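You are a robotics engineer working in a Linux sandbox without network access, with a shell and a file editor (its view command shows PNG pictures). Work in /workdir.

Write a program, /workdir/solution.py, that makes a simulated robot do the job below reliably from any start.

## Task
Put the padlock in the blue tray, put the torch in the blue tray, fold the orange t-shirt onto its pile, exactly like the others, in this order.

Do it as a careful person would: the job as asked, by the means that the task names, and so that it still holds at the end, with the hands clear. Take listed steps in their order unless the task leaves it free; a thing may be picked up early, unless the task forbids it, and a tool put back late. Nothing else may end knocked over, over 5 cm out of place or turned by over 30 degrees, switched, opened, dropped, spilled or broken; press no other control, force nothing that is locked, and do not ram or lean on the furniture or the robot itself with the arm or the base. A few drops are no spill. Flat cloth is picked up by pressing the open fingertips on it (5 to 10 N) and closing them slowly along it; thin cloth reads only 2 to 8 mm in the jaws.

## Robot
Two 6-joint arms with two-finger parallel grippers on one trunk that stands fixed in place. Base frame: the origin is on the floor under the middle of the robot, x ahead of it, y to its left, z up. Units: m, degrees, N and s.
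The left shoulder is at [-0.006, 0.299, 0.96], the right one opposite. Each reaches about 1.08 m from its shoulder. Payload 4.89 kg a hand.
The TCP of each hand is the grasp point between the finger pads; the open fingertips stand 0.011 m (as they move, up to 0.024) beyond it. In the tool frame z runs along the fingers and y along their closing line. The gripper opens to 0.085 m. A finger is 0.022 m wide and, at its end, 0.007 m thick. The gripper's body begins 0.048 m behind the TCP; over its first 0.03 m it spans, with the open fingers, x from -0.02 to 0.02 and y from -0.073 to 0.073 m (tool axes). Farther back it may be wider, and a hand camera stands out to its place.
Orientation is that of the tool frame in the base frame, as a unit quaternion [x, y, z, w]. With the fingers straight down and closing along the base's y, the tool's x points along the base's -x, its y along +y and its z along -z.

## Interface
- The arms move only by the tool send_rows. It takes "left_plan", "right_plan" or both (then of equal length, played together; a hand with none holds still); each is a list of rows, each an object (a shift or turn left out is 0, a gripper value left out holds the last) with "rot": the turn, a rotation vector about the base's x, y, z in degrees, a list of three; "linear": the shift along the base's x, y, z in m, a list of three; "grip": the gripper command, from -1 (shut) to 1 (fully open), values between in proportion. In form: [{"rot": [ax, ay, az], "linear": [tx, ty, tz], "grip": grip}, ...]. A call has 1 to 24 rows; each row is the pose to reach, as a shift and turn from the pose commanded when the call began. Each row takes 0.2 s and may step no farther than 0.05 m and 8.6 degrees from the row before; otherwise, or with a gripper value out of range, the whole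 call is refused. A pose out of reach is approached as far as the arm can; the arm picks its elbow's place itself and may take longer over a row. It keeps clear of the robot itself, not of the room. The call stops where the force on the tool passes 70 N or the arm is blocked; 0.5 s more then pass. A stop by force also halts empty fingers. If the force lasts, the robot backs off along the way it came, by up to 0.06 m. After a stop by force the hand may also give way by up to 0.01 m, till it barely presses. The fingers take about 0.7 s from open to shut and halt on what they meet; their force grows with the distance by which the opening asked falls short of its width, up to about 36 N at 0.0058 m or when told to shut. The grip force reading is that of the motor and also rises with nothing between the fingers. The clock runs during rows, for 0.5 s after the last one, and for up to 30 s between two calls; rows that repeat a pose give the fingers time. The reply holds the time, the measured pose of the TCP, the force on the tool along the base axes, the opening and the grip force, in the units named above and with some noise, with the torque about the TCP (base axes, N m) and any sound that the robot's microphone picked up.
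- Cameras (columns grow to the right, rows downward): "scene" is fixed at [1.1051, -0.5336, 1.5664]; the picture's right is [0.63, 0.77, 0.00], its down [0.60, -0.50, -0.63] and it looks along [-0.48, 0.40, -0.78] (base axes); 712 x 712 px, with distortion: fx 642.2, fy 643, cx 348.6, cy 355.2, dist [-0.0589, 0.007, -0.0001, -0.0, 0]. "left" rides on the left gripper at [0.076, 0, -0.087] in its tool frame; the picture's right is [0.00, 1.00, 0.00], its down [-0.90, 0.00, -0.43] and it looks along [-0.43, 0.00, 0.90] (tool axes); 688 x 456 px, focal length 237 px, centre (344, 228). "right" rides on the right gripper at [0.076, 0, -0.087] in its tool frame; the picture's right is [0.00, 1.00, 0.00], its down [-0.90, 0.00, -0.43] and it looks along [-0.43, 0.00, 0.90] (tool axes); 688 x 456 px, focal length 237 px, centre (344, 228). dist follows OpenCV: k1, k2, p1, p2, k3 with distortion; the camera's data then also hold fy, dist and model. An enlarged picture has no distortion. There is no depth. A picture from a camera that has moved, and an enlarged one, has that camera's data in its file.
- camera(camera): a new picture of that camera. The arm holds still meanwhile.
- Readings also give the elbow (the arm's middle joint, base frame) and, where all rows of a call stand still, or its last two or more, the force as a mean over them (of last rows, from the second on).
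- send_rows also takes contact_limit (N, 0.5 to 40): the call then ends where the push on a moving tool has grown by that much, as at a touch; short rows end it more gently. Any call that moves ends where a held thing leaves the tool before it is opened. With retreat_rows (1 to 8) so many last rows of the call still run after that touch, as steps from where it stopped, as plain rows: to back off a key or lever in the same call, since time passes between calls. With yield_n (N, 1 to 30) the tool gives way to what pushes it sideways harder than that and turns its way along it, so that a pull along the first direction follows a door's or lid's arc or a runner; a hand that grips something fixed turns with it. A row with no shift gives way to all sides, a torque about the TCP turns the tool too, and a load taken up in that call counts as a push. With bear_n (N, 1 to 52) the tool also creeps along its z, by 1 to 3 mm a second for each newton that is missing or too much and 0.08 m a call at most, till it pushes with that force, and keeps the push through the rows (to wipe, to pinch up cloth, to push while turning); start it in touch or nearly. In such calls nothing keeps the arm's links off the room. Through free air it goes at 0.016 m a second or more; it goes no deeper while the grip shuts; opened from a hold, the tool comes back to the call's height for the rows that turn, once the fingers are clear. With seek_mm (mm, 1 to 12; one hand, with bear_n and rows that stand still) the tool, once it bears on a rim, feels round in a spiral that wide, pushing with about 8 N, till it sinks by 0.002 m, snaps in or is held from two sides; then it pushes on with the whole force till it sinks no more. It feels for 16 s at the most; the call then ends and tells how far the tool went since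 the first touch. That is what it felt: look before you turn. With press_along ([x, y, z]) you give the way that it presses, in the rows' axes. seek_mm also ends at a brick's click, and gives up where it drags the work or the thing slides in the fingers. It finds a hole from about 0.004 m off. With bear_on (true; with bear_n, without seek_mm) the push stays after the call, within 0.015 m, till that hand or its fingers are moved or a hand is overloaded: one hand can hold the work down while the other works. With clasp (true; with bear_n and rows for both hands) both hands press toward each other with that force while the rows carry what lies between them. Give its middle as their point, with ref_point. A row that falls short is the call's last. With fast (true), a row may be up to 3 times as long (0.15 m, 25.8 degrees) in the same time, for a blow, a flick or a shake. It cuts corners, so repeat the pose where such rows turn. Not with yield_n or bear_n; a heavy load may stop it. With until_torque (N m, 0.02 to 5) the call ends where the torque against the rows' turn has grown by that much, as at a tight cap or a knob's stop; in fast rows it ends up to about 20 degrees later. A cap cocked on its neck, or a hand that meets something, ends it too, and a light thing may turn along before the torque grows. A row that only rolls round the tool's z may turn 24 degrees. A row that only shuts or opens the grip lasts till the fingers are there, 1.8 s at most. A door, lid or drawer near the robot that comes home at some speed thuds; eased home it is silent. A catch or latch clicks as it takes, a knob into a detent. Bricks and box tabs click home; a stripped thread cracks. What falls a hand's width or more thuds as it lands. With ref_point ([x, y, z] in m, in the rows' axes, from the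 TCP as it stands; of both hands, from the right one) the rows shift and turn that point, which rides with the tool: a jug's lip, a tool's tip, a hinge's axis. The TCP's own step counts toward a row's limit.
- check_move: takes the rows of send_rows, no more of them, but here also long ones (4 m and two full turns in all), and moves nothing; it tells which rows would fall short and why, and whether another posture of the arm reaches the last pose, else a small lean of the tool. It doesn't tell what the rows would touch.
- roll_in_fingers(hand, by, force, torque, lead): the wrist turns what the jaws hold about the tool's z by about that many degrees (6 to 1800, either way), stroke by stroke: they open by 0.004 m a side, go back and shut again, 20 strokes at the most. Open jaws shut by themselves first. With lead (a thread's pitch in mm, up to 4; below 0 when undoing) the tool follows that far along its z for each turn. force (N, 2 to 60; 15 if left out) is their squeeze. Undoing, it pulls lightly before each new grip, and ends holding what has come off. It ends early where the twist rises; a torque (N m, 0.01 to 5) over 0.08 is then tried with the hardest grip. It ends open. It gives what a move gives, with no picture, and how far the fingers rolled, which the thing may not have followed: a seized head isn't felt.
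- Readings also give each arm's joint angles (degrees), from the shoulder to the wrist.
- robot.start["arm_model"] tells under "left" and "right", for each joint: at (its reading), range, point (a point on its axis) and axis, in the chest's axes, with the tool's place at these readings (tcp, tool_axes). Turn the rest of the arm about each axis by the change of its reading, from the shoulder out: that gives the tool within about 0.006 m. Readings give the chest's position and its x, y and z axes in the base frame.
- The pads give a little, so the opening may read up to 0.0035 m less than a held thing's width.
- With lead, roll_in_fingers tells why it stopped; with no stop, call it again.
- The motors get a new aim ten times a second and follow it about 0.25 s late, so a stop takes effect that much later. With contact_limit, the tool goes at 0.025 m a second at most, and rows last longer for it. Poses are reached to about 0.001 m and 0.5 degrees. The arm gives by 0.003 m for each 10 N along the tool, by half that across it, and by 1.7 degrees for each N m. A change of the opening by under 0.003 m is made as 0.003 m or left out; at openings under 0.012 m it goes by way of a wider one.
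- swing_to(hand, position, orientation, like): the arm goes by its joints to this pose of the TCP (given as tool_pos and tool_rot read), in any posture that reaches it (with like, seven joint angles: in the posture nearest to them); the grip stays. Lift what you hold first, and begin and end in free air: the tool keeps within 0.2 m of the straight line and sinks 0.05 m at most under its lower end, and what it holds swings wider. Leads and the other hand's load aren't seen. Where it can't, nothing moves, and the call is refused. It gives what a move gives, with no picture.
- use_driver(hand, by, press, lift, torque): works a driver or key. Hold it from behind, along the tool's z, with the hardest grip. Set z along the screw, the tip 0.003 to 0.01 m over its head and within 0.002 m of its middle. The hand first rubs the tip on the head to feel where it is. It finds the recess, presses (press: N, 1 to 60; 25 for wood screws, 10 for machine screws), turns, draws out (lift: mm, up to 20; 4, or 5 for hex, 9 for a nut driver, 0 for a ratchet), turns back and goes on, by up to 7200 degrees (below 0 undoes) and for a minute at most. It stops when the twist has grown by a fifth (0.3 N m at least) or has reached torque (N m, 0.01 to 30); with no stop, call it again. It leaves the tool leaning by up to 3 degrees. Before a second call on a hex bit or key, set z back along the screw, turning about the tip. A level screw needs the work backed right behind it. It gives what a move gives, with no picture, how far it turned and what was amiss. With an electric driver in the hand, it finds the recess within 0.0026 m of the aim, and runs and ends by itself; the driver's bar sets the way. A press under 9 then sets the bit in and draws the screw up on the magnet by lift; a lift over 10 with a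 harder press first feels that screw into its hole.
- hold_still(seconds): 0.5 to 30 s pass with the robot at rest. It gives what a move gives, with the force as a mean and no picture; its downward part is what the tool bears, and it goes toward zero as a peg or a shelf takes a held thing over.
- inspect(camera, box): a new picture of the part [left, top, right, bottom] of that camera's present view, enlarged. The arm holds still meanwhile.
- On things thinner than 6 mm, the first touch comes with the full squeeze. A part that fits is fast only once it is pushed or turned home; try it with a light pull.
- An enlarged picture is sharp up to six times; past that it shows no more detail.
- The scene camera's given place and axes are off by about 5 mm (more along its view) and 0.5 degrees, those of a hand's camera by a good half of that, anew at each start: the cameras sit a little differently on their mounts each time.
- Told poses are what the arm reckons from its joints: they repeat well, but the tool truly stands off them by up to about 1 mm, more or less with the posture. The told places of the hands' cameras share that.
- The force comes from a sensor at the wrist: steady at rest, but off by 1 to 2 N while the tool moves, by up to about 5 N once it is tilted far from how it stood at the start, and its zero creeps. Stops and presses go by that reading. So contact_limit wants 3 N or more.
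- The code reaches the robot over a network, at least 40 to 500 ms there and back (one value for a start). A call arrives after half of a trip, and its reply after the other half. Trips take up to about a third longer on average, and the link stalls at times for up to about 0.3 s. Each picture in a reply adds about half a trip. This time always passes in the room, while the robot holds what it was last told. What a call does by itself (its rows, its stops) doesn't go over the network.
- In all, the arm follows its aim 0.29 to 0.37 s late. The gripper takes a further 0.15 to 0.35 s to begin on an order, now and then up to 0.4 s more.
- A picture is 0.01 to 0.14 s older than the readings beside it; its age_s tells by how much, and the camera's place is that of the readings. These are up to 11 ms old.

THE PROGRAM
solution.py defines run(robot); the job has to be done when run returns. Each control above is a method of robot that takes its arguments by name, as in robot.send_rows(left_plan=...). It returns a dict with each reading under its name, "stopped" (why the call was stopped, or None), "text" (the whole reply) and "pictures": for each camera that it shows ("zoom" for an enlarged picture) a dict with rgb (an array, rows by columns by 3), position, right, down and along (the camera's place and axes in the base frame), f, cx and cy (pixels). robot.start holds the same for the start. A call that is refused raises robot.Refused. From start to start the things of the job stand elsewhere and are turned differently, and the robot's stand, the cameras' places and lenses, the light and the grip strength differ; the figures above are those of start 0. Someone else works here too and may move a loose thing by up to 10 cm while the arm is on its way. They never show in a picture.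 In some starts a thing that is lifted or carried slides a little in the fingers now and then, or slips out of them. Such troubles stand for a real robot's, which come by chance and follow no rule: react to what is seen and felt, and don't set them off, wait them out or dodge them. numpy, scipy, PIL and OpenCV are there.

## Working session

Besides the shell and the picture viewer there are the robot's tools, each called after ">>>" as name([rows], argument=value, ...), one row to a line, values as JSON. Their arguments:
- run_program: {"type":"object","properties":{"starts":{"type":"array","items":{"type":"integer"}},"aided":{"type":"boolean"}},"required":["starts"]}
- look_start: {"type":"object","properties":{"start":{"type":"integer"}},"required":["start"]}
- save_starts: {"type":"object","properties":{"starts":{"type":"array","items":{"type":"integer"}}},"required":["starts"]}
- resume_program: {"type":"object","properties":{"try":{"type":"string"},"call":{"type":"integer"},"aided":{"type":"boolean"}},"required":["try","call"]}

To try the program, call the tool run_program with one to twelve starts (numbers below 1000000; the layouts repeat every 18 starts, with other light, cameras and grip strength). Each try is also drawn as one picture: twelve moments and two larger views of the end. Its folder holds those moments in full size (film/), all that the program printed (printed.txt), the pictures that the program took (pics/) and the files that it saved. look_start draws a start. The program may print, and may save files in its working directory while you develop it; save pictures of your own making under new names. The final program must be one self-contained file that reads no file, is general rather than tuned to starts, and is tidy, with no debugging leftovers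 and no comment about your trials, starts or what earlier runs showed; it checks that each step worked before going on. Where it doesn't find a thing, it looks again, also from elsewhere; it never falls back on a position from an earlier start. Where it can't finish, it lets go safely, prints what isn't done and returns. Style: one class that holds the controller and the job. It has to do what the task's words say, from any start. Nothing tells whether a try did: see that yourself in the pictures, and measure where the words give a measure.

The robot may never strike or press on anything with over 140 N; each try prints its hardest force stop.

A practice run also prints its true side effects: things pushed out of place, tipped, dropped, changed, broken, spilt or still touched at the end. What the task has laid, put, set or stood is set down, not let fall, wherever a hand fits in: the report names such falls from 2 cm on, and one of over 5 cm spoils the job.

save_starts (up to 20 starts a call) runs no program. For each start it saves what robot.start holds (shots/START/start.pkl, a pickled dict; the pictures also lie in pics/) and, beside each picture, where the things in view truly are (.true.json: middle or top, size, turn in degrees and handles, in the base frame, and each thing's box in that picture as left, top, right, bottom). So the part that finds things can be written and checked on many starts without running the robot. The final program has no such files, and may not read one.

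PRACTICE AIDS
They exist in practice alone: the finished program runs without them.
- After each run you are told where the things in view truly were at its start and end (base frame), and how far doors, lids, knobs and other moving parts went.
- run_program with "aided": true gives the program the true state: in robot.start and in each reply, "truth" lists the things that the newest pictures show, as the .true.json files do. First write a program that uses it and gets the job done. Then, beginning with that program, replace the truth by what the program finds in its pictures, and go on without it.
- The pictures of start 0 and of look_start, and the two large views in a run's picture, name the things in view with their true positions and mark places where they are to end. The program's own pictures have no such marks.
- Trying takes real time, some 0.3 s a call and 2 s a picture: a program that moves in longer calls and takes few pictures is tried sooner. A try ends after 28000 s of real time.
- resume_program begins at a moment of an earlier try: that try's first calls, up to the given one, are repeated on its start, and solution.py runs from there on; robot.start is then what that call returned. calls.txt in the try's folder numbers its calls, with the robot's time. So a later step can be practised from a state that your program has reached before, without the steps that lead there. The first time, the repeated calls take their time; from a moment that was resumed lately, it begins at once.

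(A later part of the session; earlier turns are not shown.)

>>> run_program(starts=[0,2,4,14], aided=true)

```text
start 0: the program crashed; ended at 5 s after 5 calls; force stops 0; side effects: none; picture: runs/010_start0/film.png
truly, at the start (base frame, m): padlock middle [0.725, -0.042, 0.749], turned -107.0 degrees; blue tray inside top [0.87, 0.0, 0.744], turned -90.0 degrees; torch middle [0.843, -0.181, 0.754], turned -125.0 degrees; orange t-shirt middle [0.901, -0.423, 0.781], its own corners (two of the hem, then the upper outer ends) [[0.783, -0.343, 0.742], [0.907, -0.405, 0.741], [0.797, -0.472, 0.743], [0.857, -0.328, 0.741]], the middle of its top edge [1.033, -0.471, 0.749], 13% lying open
truly, at the end (base frame, m): padlock middle [0.725, -0.042, 0.749], turned -107.0 degrees; blue tray inside top [0.87, 0.0, 0.744], turned -90.0 degrees; torch middle [0.843, -0.181, 0.754], turned -125.0 degrees; orange t-shirt middle [0.901, -0.423, 0.781], its own corners (two of the hem, then the upper outer ends) [[0.783, -0.343, 0.742], [0.907, -0.405, 0.741], [0.797, -0.472, 0.743], [0.857, -0.328, 0.741]], the middle of its top edge [1.033, -0.471, 0.749], 13% lying open; folded orange t-shirt middle [0.846, -0.907, 0.769], turned -77.0 degrees; folded orange t-shirt middle [0.85, -0.909, 0.749], turned -80.0 degrees
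Traceback (most recent call last):
  File "solution.py", line 12, in run
    x.look_at_pile(p); home=x.pile; rep('home')
                                    ~~~^^^^^^^^
  File "solution.py", line 6, in rep
    def rep(t): print(t,x.pile['middle'].round(3),x.pile['yaw'],'| true',[(q['middle'],q.get('turn')) for q in x.tr if 'folded' in q['name']][:1])
                                                                           ~^^^^^^^^^^
KeyError: 'middle'

start 2: the program crashed; ended at 5 s after 5 calls; force stops 0; side effects: none; picture: runs/010_start2/film.png
truly, at the start (base frame, m): padlock middle [0.595, 0.281, 0.749], turned -47.0 degrees; blue tray inside top [0.77, 0.2, 0.744], turned -90.0 degrees; torch middle [0.712, 0.032, 0.754], turned -24.0 degrees; orange t-shirt middle [0.809, -0.181, 0.781], its own corners (two of the hem, then the upper outer ends) [[0.687, -0.105, 0.742], [0.813, -0.163, 0.741], [0.706, -0.234, 0.743], [0.761, -0.087, 0.741]], the middle of its top edge [0.942, -0.224, 0.749], 13% lying open; blue tray middle [0.77, 0.2, 0.757], turned -90.0 degrees
truly, at the end (base frame, m): padlock middle [0.595, 0.281, 0.749], turned -47.0 degrees; blue tray inside top [0.77, 0.2, 0.744], turned -90.0 degrees; torch middle [0.712, 0.032, 0.754], turned -24.0 degrees; orange t-shirt middle [0.809, -0.181, 0.781], its own corners (two of the hem, then the upper outer ends) [[0.687, -0.105, 0.742], [0.813, -0.163, 0.741], [0.706, -0.234, 0.743], [0.761, -0.087, 0.741]], the middle of its top edge [0.942, -0.224, 0.749], 13% lying open; folded orange t-shirt middle [0.761, -0.732, 0.769], turned -76.0 degrees; folded orange t-shirt middle [0.766, -0.735, 0.749], turned -78.0 degrees
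Traceback (most recent call last):
  File "solution.py", line 12, in run
    x.look_at_pile(p); home=x.pile; rep('home')
                                    ~~~^^^^^^^^
  File "solution.py", line 6, in rep
    def rep(t): print(t,x.pile['middle'].round(3),x.pile['yaw'],'| true',[(q['middle'],q.get('turn')) for q in x.tr if 'folded' in q['name']][:1])
                                                                           ~^^^^^^^^^^
KeyError: 'middle'

start 4: the program crashed; ended at 6 s after 5 calls; force stops 0; side effects: none; picture: runs/010_start4/film.png
truly, at the start (base frame, m): padlock middle [0.689, 0.217, 0.749], turned -103.0 degrees; blue tray inside top [0.82, 0.15, 0.744], turned -90.0 degrees; torch middle [0.624, 0.13, 0.754], turned 106.0 degrees; orange t-shirt middle [0.863, -0.338, 0.781], its own corners (two of the hem, then the upper outer ends) [[0.737, -0.271, 0.742], [0.866, -0.32, 0.741], [0.765, -0.399, 0.743], [0.808, -0.248, 0.741]], the middle of its top edge [0.999, -0.371, 0.749], 13% lying open; blue tray middle [0.82, 0.15, 0.757], turned -90.0 degrees
truly, at the end (base frame, m): padlock middle [0.689, 0.217, 0.749], turned -103.0 degrees; blue tray inside top [0.82, 0.15, 0.744], turned -90.0 degrees; torch middle [0.624, 0.13, 0.754], turned 106.0 degrees; orange t-shirt middle [0.863, -0.338, 0.781], its own corners (two of the hem, then the upper outer ends) [[0.737, -0.271, 0.742], [0.866, -0.32, 0.741], [0.765, -0.399, 0.743], [0.808, -0.248, 0.741]], the middle of its top edge [0.999, -0.371, 0.749], 13% lying open; folded orange t-shirt middle [0.896, -0.712, 0.769], turned -71.0 degrees; folded orange t-shirt middle [0.9, -0.721, 0.749], turned -73.0 degrees
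Traceback (most recent call last):
  File "solution.py", line 12, in run
    x.look_at_pile(p); home=x.pile; rep('home')
                                    ~~~^^^^^^^^
  File "solution.py", line 6, in rep
    def rep(t): print(t,x.pile['middle'].round(3),x.pile['yaw'],'| true',[(q['middle'],q.get('turn')) for q in x.tr if 'folded' in q['name']][:1])
                                                                           ~^^^^^^^^^^
KeyError: 'middle'

start 14: the program crashed; ended at 6 s after 5 calls; force stops 0; side effects: none; picture: runs/010_start14/film.png
truly, at the start (base frame, m): padlock middle [0.702, 0.565, 0.749], turned 120.0 degrees; blue tray inside top [0.87, 0.4, 0.744], turned -90.0 degrees; torch middle [0.725, 0.459, 0.754], turned -88.0 degrees; orange t-shirt middle [0.916, -0.107, 0.781], its own corners (two of the hem, then the upper outer ends) [[0.803, -0.02, 0.742], [0.923, -0.089, 0.741], [0.81, -0.15, 0.743], [0.877, -0.009, 0.741]], the middle of its top edge [1.045, -0.162, 0.749], 13% lying open
truly, at the end (base frame, m): padlock middle [0.702, 0.565, 0.749], turned 120.0 degrees; blue tray inside top [0.87, 0.4, 0.744], turned -90.0 degrees; torch middle [0.725, 0.459, 0.754], turned -88.0 degrees; orange t-shirt middle [0.916, -0.107, 0.781], its own corners (two of the hem, then the upper outer ends) [[0.803, -0.02, 0.742], [0.923, -0.089, 0.741], [0.81, -0.15, 0.743], [0.877, -0.009, 0.741]], the middle of its top edge [1.045, -0.162, 0.749], 13% lying open; folded orange t-shirt middle [0.973, -0.391, 0.769], turned -83.0 degrees; folded orange t-shirt middle [0.978, -0.391, 0.749], turned -85.0 degrees
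Traceback (most recent call last):
  File "solution.py", line 12, in run
    x.look_at_pile(p); home=x.pile; rep('home')
                                    ~~~^^^^^^^^
  File "solution.py", line 6, in rep
    def rep(t): print(t,x.pile['middle'].round(3),x.pile['yaw'],'| true',[(q['middle'],q.get('turn')) for q in x.tr if 'folded' in q['name']][:1])
                                                                           ~^^^^^^^^^^
KeyError: 'middle'
```

```bash
cd /workdir && ls && wc -l core.py dev.py exp008.py fake.py dry.py solution.py && cat solution.py && cat dev.py
```

```text
__pycache__
core.py
core_007.py
core_008.py
dev.py
dry.py
exp007.py
exp008.py
fake.py
fin.py
geo.py
lib.py
m.py
mont.py
mont2.py
pics
runs
shots
solution.py
st.py
start0
t1.py
t2.py
top.py
tv.py
view
z.py
  982 core.py
   36 dev.py
  108 exp008.py
   42 fake.py
   47 dry.py
   19 solution.py
 1234 total
import sys; sys.path.insert(0,'/workdir')
from dev import *
class X(Dev,Job): pass
def run(robot):
    x=X(robot); pics=x.survey(); p=x.pile=find_pile(pics['right'],(0.4,-1.25),(1.25,0.2),0.005)
    def rep(t): print(t,x.pile['middle'].round(3),x.pile['yaw'],'| true',[(q['middle'],q.get('turn')) for q in x.tr if 'folded' in q['name']][:1])
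    nt=x.note
    def note(o):
        nt(o)
        if o.get('truth'): x.tr=o['truth']
    x.note=note
    x.look_at_pile(p); home=x.pile; rep('home')
    d={0:(-.0,.2,-22),2:(-.05,.2,0),14:(-.15,.0,0),4:(-.12,.1,-10)}[x.no]
    goal=dict(middle=home['middle']+d[:2],yaw=home['yaw']+d[2]); print(goal)
    for loaded,g in ((False,goal),(True,home)):
        for k in range(3):
            if gap(x.pile['middle'],g['middle'])<.015: break
            f=x.slide_pile(g,loaded); print('  aimed',f['middle'].round(3),round(f['yaw'])); x.look_at_pile(f); rep(loaded)
    print(''.join(l[:150]+'\n' for l in open('log.txt').read().split('\n') if 'slide_pile' in l or '!!' in l)[:900])
import sys, os, re, time, traceback, pickle
from core import *
import core
class Dev:
    """mixin: logging to log.txt, truth"""
    def __init__(s, robot):
        s.t0=time.time(); s.f=open('log.txt','w'); s.truth={}; s.npic=0
        m=re.search(r'start(\d+)',os.getcwd()); s.no=int(m.group(1)) if m else -1
        s.note(robot.start)
        for name in ('camera','inspect'):
            pass
        super().__init__(robot)
    def say(s,*a): print(*a,file=s.f,flush=True)
    def note(s,o):
        for t in o.get('truth') or []: s.truth[t['name']]=t
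    def where(s):
        return '<'.join([f.name for f in traceback.extract_stack()[:-2] if f.name not in('send','play','move','travel','run','<module>','grip','picture') and ('core' in f.filename or 'solution' in f.filename)][::-1][:3])
    def send(s,**plan):
        r=super().send(**plan); o=s.now; s.note(o)
        hs=[h for h in HANDS if h+'_plan' in plan]
        s.say(f"[{time.time()-s.t0:5.0f}] t={o['time_s']} {s.where()} n={len(plan[hs[0]+'_plan'])}"+''.join(f" | {h[0]} {np.round(s.position(h),3).tolist()} F{np.round(s.force(h),1).tolist()} w{s.opening(h)*1000:.1f}" for h in hs))
        extra=[l for l in o['text'].split('\n') if not re.match(r'(time_s|left_|right_|chest|(left|right) joints allow|stops so far)',l)]
        if extra: s.say('     !!',extra)
        return r
    def picture(s,c):
        cam=s.robot.camera
        class R:
            def camera(_,camera):
                o=cam(camera=camera); s.note(o); return o
        rb=s.robot; s.robot=R()
        try: p=super().picture(c)
        finally: s.robot=rb
        t=s.truth.get('orange t-shirt'); s.npic+=1
        last=sorted(f for f in os.listdir('pics') if f.endswith('.png'))[-1]
        s.say('   pic',last,s.where(),*([t.get('own_corners'),t.get('neck'),t.get('lies_open')] if t else []))
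        return p
```

```bash
cd /workdir && sed -n 1,520p core.py
```

```text
"""Puts the padlock and the torch in the blue tray, then folds the orange t-shirt onto its pile."""
import cv2
import numpy as np
from scipy import ndimage
from scipy.spatial.transform import Rotation as Rot

HANDS = ("left", "right")
SIDE = {"left": 1, "right": -1}
OTHER = {"left": "right", "right": "left"}
UP = np.array([0.0, 0.0, 1.0])
TABLE = 0.74
OPEN = 0.085
JOINT_LOW = np.array([-165, -90, 8, -60, 14, -170])
JOINT_HIGH = np.array([165, 107, 155, 268, 160, 170])
FINGER_OUTLINE = np.array([(0, 456), (95, 340), (165, 322), (208, 283), (238, 257), (272, 257), (272, 298),
                           (247, 347), (258, 400), (285, 377), (344, 377), (344, 456)])
THINGS = {"padlock": dict(height=0.019, width=0.042, length=0.038, overhang=0.015),
          "torch": dict(height=0.028, width=0.042, length=0.062, overhang=0.0)}
TRAY_RIM, TRAY_FLOOR = 0.035, 0.004
CARRY = 0.046
PILE_LENGTH, PILE_WIDTH, PILE_HEIGHT = 0.35, 0.275, 0.03
SHIRT_LENGTH, SHIRT_WIDTH = 0.70, 0.47
HALF_NECK = np.array([(0, 0), (0.001, 0.02), (0.006, 0.042), (0.014, 0.06), (0.024, 0.075), (0.009, 0.089), (-0.016, 0.16)])


class Setback(Exception):
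    """A step did not work out; the caller looks again and starts over."""


# ---------------------------------------------------------------- geometry

def unit(v):
    v = np.asarray(v, float)
    return v / (np.linalg.norm(v) + 1e-12)


def at(p, z):
    return np.array([p[0], p[1], z], float)


def heading(v):
    return np.degrees(np.arctan2(v[1], v[0]))


def toward(angle):
    return np.array([np.cos(np.radians(angle)), np.sin(np.radians(angle)), 0.0])


def wrap(angle, period=360):
    return (angle + period / 2) % period - period / 2


def gap(a, b):
    return float(np.hypot(a[0] - b[0], a[1] - b[1]))


def turned(yaw=0.0, lean=0.0):
    """Fingers down, closing across the heading yaw, their tips leaning toward it."""
    return Rot.from_euler("ZY", [yaw, 180 - lean], degrees=True)


def shoulder(hand):
    return np.array([0.06, 0.42 * SIDE[hand], 0.96])


def joints(hand, position, rotation):
    """The arm's six angles for a tool pose, elbow up, or None beyond its reach."""
    side, axes = SIDE[hand], rotation.as_matrix()
    along = axes[:, 2]
    wrist = position - 0.242 * along - shoulder(hand)
    radius = np.hypot(wrist[0], wrist[1])
    if radius < 0.2:
        return None
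    swing = np.arctan2(wrist[1], wrist[0]) + side * np.arcsin(0.134 / radius)
    outward = np.array([np.cos(swing), np.sin(swing), 0.0])
    sideways = np.array([-outward[1], outward[0], 0.0])
    rise = np.arctan2(along @ outward, -along[2])
    link = outward * np.cos(rise) + UP * np.sin(rise)
    out, up = wrist @ outward - 0.1 * np.cos(rise), wrist[2] - 0.1 * np.sin(rise)
    bend = (out ** 2 + up ** 2 - 0.425 ** 2 - 0.392 ** 2) / (2 * 0.425 * 0.392)
    if abs(bend) > 1:
        return None
    elbow = np.arccos(bend)
    lift = np.arctan2(out, up) - np.arctan2(0.392 * np.sin(elbow), 0.425 + 0.392 * np.cos(elbow))
    roll = np.arctan2(side * (link @ axes[:, 1]) * -1, -link @ axes[:, 0])
    return np.degrees([-side * swing, lift, elbow, rise + lift + elbow, np.arccos(-side * along @ sideways), roll])


def reachable(hand, position, rotation, elbow=8):
    q = joints(hand, position, rotation)
    return q is not None and q[2] > elbow and bool(np.all(q > JOINT_LOW) and np.all(q < JOINT_HIGH))


def attitude(hand, position, rotation):
    """A rotation as the fingers' lean along x and y and their twist, counted within the wrist's range."""
    along = rotation.apply(UP)
    lean = np.degrees(np.arccos(np.clip(-along[2], -1, 1))) * unit(along[:2])
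    upright = Rot.from_rotvec([lean[1], -lean[0], 0], degrees=True).inv() * rotation
    outward = heading(position - shoulder(hand)) + 10 * SIDE[hand]
    return np.array([*lean, outward + wrap(heading(upright.apply([-1.0, 0, 0])) - outward)])


def from_attitude(values):
    values = np.asarray(values, float)
    x, y, twist = np.moveaxis(values, -1, 0)
    return (Rot.from_rotvec(np.stack([y, -x, 0 * x], -1), degrees=True)
            * Rot.from_euler("ZY", np.stack([twist, 0 * twist + 180], -1), degrees=True))


def held(hand, position, twist, least=0.0):
    """The nearest pose with this twist; it leans outward no more than the arm's reach calls for."""
    outward = unit((np.array(position, float) - shoulder(hand))[:2])
    leans = np.arange(least, 80, 4.0)
    rotations = from_attitude(np.column_stack([np.outer(leans, outward), np.full(len(leans), twist)]))
    for short in np.arange(0, 0.5, 0.01):
        place = position - short * at(outward, 0)
        for elbow in (32, 14):
            for index in range(len(leans)):
                if reachable(hand, place, rotations[index], elbow):
                    return place, rotations[index]
    raise Setback("a place is out of reach")


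def tips_at(hand, spot, twist, least=0.0):
    """The pose that holds the shut fingertips at spot."""
    rotation = held(hand, spot + 0.02 * UP, twist, least)[1]
    lean = np.degrees(np.arccos(min(1, -rotation.apply(UP)[2])))
    return held(hand, spot - tip_length(0) * rotation.apply(UP), twist, lean)


def span(z):
    """How far from its shoulder's axis a hand can hold cloth at this height."""
    return np.sqrt(1.045 ** 2 - (z - 0.93) ** 2)


def pinch_pose(hand, spot, closing, opening, prefer=0.0, floor=TABLE):
    """The pose with both fingertips on the floor at spot, closing as nearly as may be along that heading."""
    outward = heading(at(spot, 0) - shoulder(hand))
    for swerve in sorted(range(-90, 90, 10), key=abs):
        for yaw in sorted((closing + swerve + 90, closing + swerve - 90), key=lambda a: abs(wrap(a - prefer))):
            for lean in range(0, 45, 4):
                rotation = turned(yaw, lean * np.sign(np.cos(np.radians(yaw - outward))))
                position = tcp_for(at(spot, floor), rotation, opening)
                if (reachable(hand, position, rotation, 20) and reachable(hand, position + 0.06 * UP, rotation, 12)
                        and abs(joints(hand, position, rotation)[5]) < 150):
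                    return position, rotation
    raise Setback("a place is out of reach")


def tip_length(opening):
    """How far the fingertips stand beyond the TCP at this opening."""
    return 0.024 - 0.057 + np.sqrt(0.057 ** 2 - (opening / 2 - 0.005) ** 2)


def tcp_for(spot, rotation, opening):
    """The TCP at which the lowest edge of the fingertips is at spot."""
    along, across = rotation.apply(UP), rotation.apply([1.0, 0.0, 0.0])
    return spot - along * tip_length(opening) + 0.011 * across * np.clip(across[2] * 8, -1, 1)


# ---------------------------------------------------------------- pictures

def project(picture, points):
    rays = points - picture["position"]
    depth = rays @ picture["along"]
    ahead = np.maximum(depth, 1e-3)
    x, y = rays @ picture["right"] / ahead, rays @ picture["down"] / ahead
    if "dist" in picture:
        r2 = np.minimum(x * x + y * y, 3)
        stretch = 1 + picture["dist"][0] * r2 + picture["dist"][1] * r2 ** 2
        x, y = x * stretch, y * stretch
    column = np.where(depth > 1e-3, picture["cx"] + picture["f"] * x - 0.5, -1e4)
    return np.stack([column, picture["cy"] + picture.get("fy", picture["f"]) * y - 0.5], -1)


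def plan_view(picture, low, high, cell, z=TABLE):
    """The picture laid on the level z: rows run along x, columns along y, from the corner low."""
    x, y = np.meshgrid(np.arange(low[0], high[0], cell), np.arange(low[1], high[1], cell), indexing="ij")
    pixels = project(picture, np.stack([x, y, np.full_like(x, z)], -1)).astype(np.float32)
    clear = picture.get("clear", np.ones(picture["rgb"].shape[:2], np.uint8))
    return dict(rgb=cv2.remap(picture["rgb"], pixels, None, cv2.INTER_LINEAR),
                seen=cv2.remap(clear, pixels, None, cv2.INTER_NEAREST) > 0,
                low=np.array(low[:2], float), cell=cell, x=x, y=y)


def channels(view):
    return cv2.split(cv2.GaussianBlur(view["rgb"], (0, 0), 0.8).astype(np.float32))


def colour_mask(view, name, darkness=0.55):
    r, g, b = channels(view)
    if name == "cloth":
        mask = (r > 1.5 * g) & (r > 1.8 * b) & (r - g > 12) & (g > 0.75 * b)
    elif name == "tray":
        mask = (b > 1.5 * r) & (b > 1.2 * g) & (b - r > 14)
    elif name == "padlock":
        mask = (g > 1.4 * b) & (r > 0.95 * g) & (r < 1.55 * g) & (g - b > 16)
    else:
        plain = view["seen"] & (np.abs(r - b) < 0.25 * g)
        grey = np.percentile(g[plain], 60) if plain.any() else 0
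        mask = (g < darkness * grey) & (np.abs(r - b) < 8 + 0.25 * g) & ~grown(colour_mask(view, "tray"), 1)
    return mask & view["seen"]


def pieces(view, mask, least):
    """The mask's connected parts of at least that area, holes filled, the largest first."""
    outlines = cv2.findContours(mask.astype(np.uint8), cv2.RETR_EXTERNAL, cv2.CHAIN_APPROX_NONE)[0]
    found = []
    for outline in outlines:
        area = cv2.contourArea(outline) * view["cell"] ** 2
        if area >= least:
            filled = cv2.drawContours(np.zeros(mask.shape, np.uint8), [outline], 0, 1, -1) > 0
            found.append(dict(area=area, mask=filled, outline=view["low"] + outline[:, 0, ::-1] * view["cell"]))
    return sorted(found, key=lambda piece: -piece["area"])


def rectangle(points):
    """The least rectangle round the points: its middle, the heading of its long side, length and width."""
    middle, (first, second), angle = cv2.minAreaRect((points * 1000).astype(np.float32))
    if first < second:
        first, second, angle = second, first, angle + 90
    return dict(middle=np.array(middle) / 1000, yaw=wrap(angle, 180), length=first / 1000, width=second / 1000)


def patch(view, middle, yaw, length, width):
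    """The cells of a view that lie in a rectangle."""
    c, s = toward(yaw)[:2]
    dx, dy = view["x"] - middle[0], view["y"] - middle[1]
    return (np.abs(dx * c + dy * s) < length / 2) & (np.abs(dy * c - dx * s) < width / 2)


def grown(mask, cells):
    size = 2 * int(cells) + 1
    return cv2.dilate(mask.astype(np.uint8), cv2.getStructuringElement(cv2.MORPH_ELLIPSE, (size, size))) > 0


def shrunk(mask, cells):
    return ~grown(~mask, cells)


def find_tray(picture, low, high, cell):
    view = plan_view(picture, low, high, cell, TABLE + TRAY_RIM)
    for piece in pieces(view, shrunk(grown(colour_mask(view, "tray"), 2), 2), 0.012):
        box = rectangle(piece["outline"])
        if 0.155 < box["length"] < 0.21 and 0.115 < box["width"] < 0.17:
            return box
    return None


def refit_tray(picture, tray):
    """The tray's place from a picture that shows only a part of it, or None if it shows too little."""
    view = plan_view(picture, tray["middle"] - 0.24, tray["middle"] + 0.24, 0.002, TABLE + TRAY_RIM)
    blue = colour_mask(view, "tray")
    for piece in pieces(view, blue, 0.002):
        blue |= piece["mask"]
    votes = np.where(blue, 1, -1).astype(np.float32) * view["seen"]
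    middle = np.array(votes.shape) // 2
    best = (0.003 / 0.002 ** 2, None)
    for turn in (0, -3, 3, -6, 6, -10, 10, -15, 15, -21, 21, -28, 28):
        shape = patch(view, view["low"] + middle * 0.002, tray["yaw"] + turn, 0.17, 0.13)
        shape = shape[middle[0] - 55:middle[0] + 56, middle[1] - 55:middle[1] + 56]
        score = cv2.matchTemplate(votes, shape.astype(np.float32), cv2.TM_CCORR)
        rows, columns = np.indices(score.shape) + 55
        score -= 2 * np.hypot(rows - middle[0], columns - middle[1]) + 6 * abs(turn)
        index = np.unravel_index(np.argmax(score), score.shape)
        if score[index] > best[0]:
            best = (score[index], dict(tray, middle=view["low"] + (np.array(index) + 55) * 0.002, yaw=tray["yaw"] + turn))
    return best[1]


def find_thing(picture, name, low, high, cell):
    """The padlock's body or the torch: its middle and the heading of its length."""
    size = THINGS[name]
    view = plan_view(picture, low, high, cell, TABLE + size["height"] - 0.002)
    r, g, b = channels(view)
    masks = [shrunk(grown(colour_mask(view, name, darkness), 0.003 / cell), 0.003 / cell)
             for darkness in ((0.55, 0.44, 0.35, 0.28) if name == "torch" else (None,))]
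    best = None
    for piece in (piece for mask in masks for piece in pieces(view, mask, 0.3 * size["width"] * size["length"])):
        box = rectangle(piece["outline"])
        box["misfit"] = (abs(box["length"] - max(size["length"], size["width"]))
                         + abs(box["width"] - min(size["length"], size["width"])))
        inside = np.all(box["middle"] > view["low"] + 0.03) and np.all(box["middle"] < np.array(high) - 0.03)
        if box["misfit"] > 0.05 or not inside or (grown(piece["mask"], 2) & ~view["seen"]).any():
            continue
        if name == "torch":
            top = patch(view, box["middle"], box["yaw"], 0.8 * box["length"], 0.7 * box["width"])
            lens = top & (np.minimum(r, b) > 2 * np.percentile(g[top], 25) + 10)
            if lens.sum() * cell ** 2 < 0.00012:
                box["misfit"] += 0.03
        if box["misfit"] < (0.05 if best is None else best["misfit"]):
            best = box
    if best is not None and name == "padlock":
        brass = grown(masks[0], 0.003 / cell)
        edges = np.hypot(cv2.Sobel(r, -1, 1, 0), cv2.Sobel(r, -1, 0, 1)) * ~brass
        best["yaw"] = max((best["yaw"] + turn for turn in (0, 90, 180, 270)), key=lambda yaw: np.percentile(edges[
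            patch(view, best["middle"] + 0.036 * toward(yaw)[:2], yaw, 0.022, 0.034)], 60))
    return best


def find_pile(picture, low, high, cell, yaws=range(-90, 90, 5), height=PILE_HEIGHT):
    """The folded pile: the place where a rectangle of its size covers smooth cloth and has bare table round it."""
    view = plan_view(picture, low, high, cell, TABLE + height)
    cloth = colour_mask(view, "cloth")
    shade = np.log(channels(view)[0] + 10)
    rough = cv2.blur(np.abs(shade - cv2.blur(shade, (5, 5))) * shrunk(cloth, 3), (5, 5)) > 0.02
    inner = np.where(cloth, np.where(rough, -0.5, 1), -1).astype(np.float32) * view["seen"]
    outer = (view["seen"] & ~cloth).astype(np.float32)
    reach = int(0.27 / cell)
    inner, outer = (cv2.copyMakeBorder(votes, *[reach] * 4, cv2.BORDER_CONSTANT) for votes in (inner, outer))
    steps = np.arange(-reach, reach + 1) * cell
    stencil = dict(zip("xy", np.meshgrid(steps, steps, indexing="ij")))
    best = (0.7 * PILE_LENGTH * PILE_WIDTH / cell ** 2, None)
    for yaw in yaws:
        body = patch(stencil, (0, 0), yaw, PILE_LENGTH, PILE_WIDTH)
        rim = patch(stencil, (0, 0), yaw, PILE_LENGTH + 0.06, PILE_WIDTH + 0.06) & ~body
        score = (cv2.matchTemplate(inner, body.astype(np.float32), cv2.TM_CCORR)
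                 + cv2.matchTemplate(outer, rim.astype(np.float32), cv2.TM_CCORR) / 2)
        index = np.unravel_index(np.argmax(score), score.shape)
        if score[index] > best[0]:
            best = (score[index], dict(middle=view["low"] + np.array(index) * cell, yaw=float(yaw),
                                       length=PILE_LENGTH, width=PILE_WIDTH))
    return best[1]


def corners(box):
    along, across = toward(box["yaw"])[:2] * box["length"] / 2, toward(box["yaw"] + 90)[:2] * box["width"] / 2
    return box["middle"] + np.array([along + across, along - across, -along - across, -along + across])


def find_near_edge(views):
    """The x of the table's edge on the robot's side: the nearest long straight step in brightness."""
    steps = []
    for view in views:
        grey = np.log(channels(view)[1] + 8)
        step = np.zeros_like(grey)
        step[2:-2] = np.clip(grey[4:] - grey[:-4], -0.15, 0.15)
        steps.append(np.where(shrunk(view["seen"], 3), step, 0))
    profile = np.abs(np.hstack(steps).sum(axis=1))
    xs = views[0]["x"][:, 0]
    profile[xs > 0.72] = 0
    profile = ndimage.uniform_filter1d(profile, 3)
    return float(xs[np.argmax(profile)])


def find_left_end(picture, edge, tray):
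    """The y at which the table ends beyond the tray."""
    y = tray["middle"][1]
    view = plan_view(picture, (edge + 0.03, y + 0.1), (edge + 0.45, y + 0.75), 0.0025)
    grey = np.log(channels(view)[1] + 8)
    step = np.zeros_like(grey)
    step[:, 2:-2] = np.clip(grey[:, 4:] - grey[:, :-4], -0.15, 0.15)
    profile = np.abs((step * shrunk(view["seen"], 3)).mean(axis=0))
    return float(view["y"][0, np.argmax(profile > 0.6 * profile.max())])


def trace(line, spacing):
    """Evenly spaced points along a polyline."""
    lengths = np.concatenate([[0], np.cumsum(np.linalg.norm(np.diff(line, axis=0), axis=1))])
    steps = np.arange(spacing / 2, lengths[-1], spacing)
    return np.column_stack([np.interp(steps, lengths, line[:, axis]) for axis in (0, 1)])


def lookup(view, values, points):
    cells = np.rint((points - view["low"]) / view["cell"]).astype(int)
    return values[np.clip(cells[..., 0], 0, values.shape[0] - 1), np.clip(cells[..., 1], 0, values.shape[1] - 1)]


def placed(frame, along, across=0.0):
    """The point at these offsets from a frame's origin."""
    return frame["middle"] + along * toward(frame["yaw"])[:2] + across * toward(frame["yaw"] + 90)[:2]


def extreme(outline, direction):
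    return outline[np.argmax(outline @ np.asarray(direction, float)[:2])]


def find_neck(view, expected, spread=40):
    """Where the outline fits the back neckline with its two peaks: its middle, the heading it opens to, the misfit."""
    shape = trace(np.vstack([HALF_NECK[:0:-1] * (1, -1), HALF_NECK]), 0.007)
    tangents = np.gradient(shape, axis=0)
    normals = tangents[:, ::-1] * (1, -1) / np.linalg.norm(tangents, axis=1, keepdims=True)
    probes = np.stack([shape + 0.005 * normals, shape - 0.005 * normals])
    mask = view["shirt"]["mask"]
    distance = (ndimage.distance_transform_edt(~mask) - ndimage.distance_transform_edt(mask)) * view["cell"]
    distance[~view["known"]] = np.nan

    def best_of(anchors, yaws):
        axes = np.array([[toward(yaw)[:2], toward(yaw + 90)[:2]] for yaw in yaws])
        values = lookup(view, distance, anchors[:, None, None, None] + probes @ axes[:, None])
        misses = (np.abs(values[:, :, 0] - 0.006) + np.abs(values[:, :, 1] + 0.006)) / 2
        misfit = np.nan_to_num(np.minimum(misses, 0.01), nan=0.007).mean(axis=2)
        anchor, turn = np.unravel_index(np.argmin(misfit), misfit.shape)
        return dict(middle=anchors[anchor], yaw=float(yaws[turn]), misfit=float(misfit[anchor, turn]))

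    rough = best_of(view["shirt"]["outline"][::2], expected + np.arange(-spread, spread + 1, 4))
    shifts = np.mgrid[-3:4, -3:4].reshape(2, -1).T * 0.0015
    return best_of(rough["middle"] + shifts, rough["yaw"] + np.arange(-3, 4))


def collar_contrast(picture, neck, z):
    """How clearly the deep seam of the front collar shows below the neckline."""
    angles, radii = np.meshgrid(np.radians(np.arange(-75, 75, 1.0)), np.arange(0.062, 0.112, 0.0005), indexing="ij")
    points = placed(neck, 0.009 - (radii * np.cos(angles))[..., None], (1.03 * radii * np.sin(angles))[..., None])
    pixels = project(picture, np.dstack([points, np.full(radii.shape, z)])).astype(np.float32)
    shade = np.log(cv2.remap(picture["rgb"], pixels, None, cv2.INTER_LINEAR)[..., 0] + 10.0)
    dips = ndimage.gaussian_filter(shade, (5, 9)) - ndimage.gaussian_filter(shade, (5, 2.5))
    return float(np.percentile(dips[:, 15:-15].max(axis=1), 35))


def find_corners(view, leg=0.036):
    """The outline's sharp convex corners, each with the points that follow it along either side."""
    outline = view["shirt"]["outline"]
    ring = trace(ndimage.gaussian_filter1d(np.vstack([outline, outline[:1]]), 1.5, axis=0, mode="wrap"), 0.003)
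    reach = int(leg / 0.003)
    arriving, leaving = ring - np.roll(ring, reach, 0), np.roll(ring, -reach, 0) - ring
    turn = wrap(heading(leaving.T) - heading(arriving.T))
    turn *= np.sign(turn.sum())
    sharpest = (turn == ndimage.maximum_filter1d(turn, 2 * reach, mode="wrap")) & (turn > 50)
    return [dict(tip=ring[index], turn=turn[index], sides=(np.roll(ring, -index, 0), np.roll(ring, -index - 1, 0)[::-1]))
            for index in np.flatnonzero(sharpest & lookup(view, view["known"], ring))]


def find_hem_corner(view, other):
    """The corner that a straight edge of the hem's length joins to the other corner, or None."""
    found = []
    for corner in find_corners(view):
        line = other[:2] - corner["tip"]
        for side in corner["sides"]:
            leg = side[:42] - corner["tip"]
            swerve = abs(wrap(heading(leg[-1]) - heading(line)))
            bend = np.abs(leg @ toward(heading(leg[-1]) + 90)[:2]).max()
            if 0.26 < np.linalg.norm(line) < 0.5 and 55 < corner["turn"] < 125 and swerve < 20 and bend < 0.012:
                found.append((swerve + abs(corner["turn"] - 90) / 2, len(found), corner["tip"]))
    return min(found)[2] if found else None


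def inward_at(view, spot, radius=0.06):
    """The direction in which the cloth lies from a point of its outline."""
    near = view["shirt"]["mask"] & (np.hypot(view["x"] - spot[0], view["y"] - spot[1]) < radius)
    return unit([view["x"][near].mean() - spot[0], view["y"][near].mean() - spot[1]])


def nearest_on(outline, spot):
    return outline[np.argmin(np.linalg.norm(outline - spot, axis=1))]


def in_frame(frame, points):
    return (points - frame["middle"]) @ np.array([toward(frame["yaw"])[:2], toward(frame["yaw"] + 90)[:2]]).T


def side_of(outline, frame, side, stations):
    """How far the outline reaches to this side of a frame's axis, at these stations along it."""
    along, across = in_frame(frame, outline).T
    near = np.abs(along - np.asarray(stations)[:, None]) < 0.008
    return side * np.where(near, side * across, -np.inf).max(axis=1)


def far_edge(outline):
    """The frame of the straight edge on the far side of a shirt that lies along y; it points to the left."""
    right, left = extreme(outline, (1, -1)), extreme(outline, (1, 1))
    frame = dict(middle=(left + right) / 2, yaw=heading(left - right))
    stations = np.linspace(-0.42, 0.42, 15) * gap(left, right)
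    slope, offset = np.polyfit(stations, side_of(outline, frame, -1, stations), 1)
    return dict(middle=placed(frame, 0, offset), yaw=frame["yaw"] + np.degrees(slope))


class Job:
    def __init__(self, robot):
        self.robot = robot
        self.now = robot.start
        self.edge = None
        self.tray = None
        self.pile = None

    # ------------------------------------------------------------ moving

    def position(self, hand):
        return np.array(self.now[hand + "_tool_pos"])

    def rotation(self, hand):
        return Rot.from_quat(self.now[hand + "_tool_rot"])

    def opening(self, hand):
        return self.now[hand + "_gripper_width"]

    def force(self, hand):
        return np.array(self.now.get(hand + "_mean force", self.now[hand + "_contact_force"]))

    def send(self, **plan):
        self.now = self.robot.send_rows(**plan)
        return self.now["stopped"]

    def move(self, step=0.048, rest=0, **ways):
        """Goes through waypoints (position, rotation, opening); None keeps a value. Returns why it stopped."""
        options = {key: ways.pop(key) for key in list(ways) if key not in HANDS}
        ways = {hand: way if isinstance(way, list) else [way] for hand, way in ways.items()}
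        turn = 8.2
        if step > 0.05:
            options["fast"] = True
            turn = min(22.0, 200 * step)
        poses = {hand: [(self.position(hand), self.rotation(hand), None)] for hand in ways}
        for index in range(max(map(len, ways.values()))):
            legs, count = {}, 1
            for hand, way in ways.items():
                position, rotation, opening = (*(way[index] if index < len(way) else ()), None, None, None)[:3]
                start, facing = poses[hand][-1][:2]
                position = start if position is None else np.array(position, float)
                first, last = attitude(hand, start, facing), attitude(hand, position, facing if rotation is None else rotation)
                probe = from_attitude(np.linspace(first, last, 9))
                legs[hand] = (start, position, first, last, opening)
                count = max(count, int(np.ceil(np.linalg.norm(position - start) / step)),
                            int(np.ceil(8 * np.degrees((probe[1:] * probe[:-1].inv()).magnitude().max()) / turn)))
            for hand, (start, position, first, last, opening) in legs.items():
                poses[hand] += [(start + (position - start) * share, from_attitude(first + (last - first) * share), opening)
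                                for share in np.arange(1, count + 1) / count]
        return self.play({hand: way[1:] + [(*way[-1][:2], None)] * rest for hand, way in poses.items()}, options)

    def play(self, poses, options):
        total = len(next(iter(poses.values())))
```

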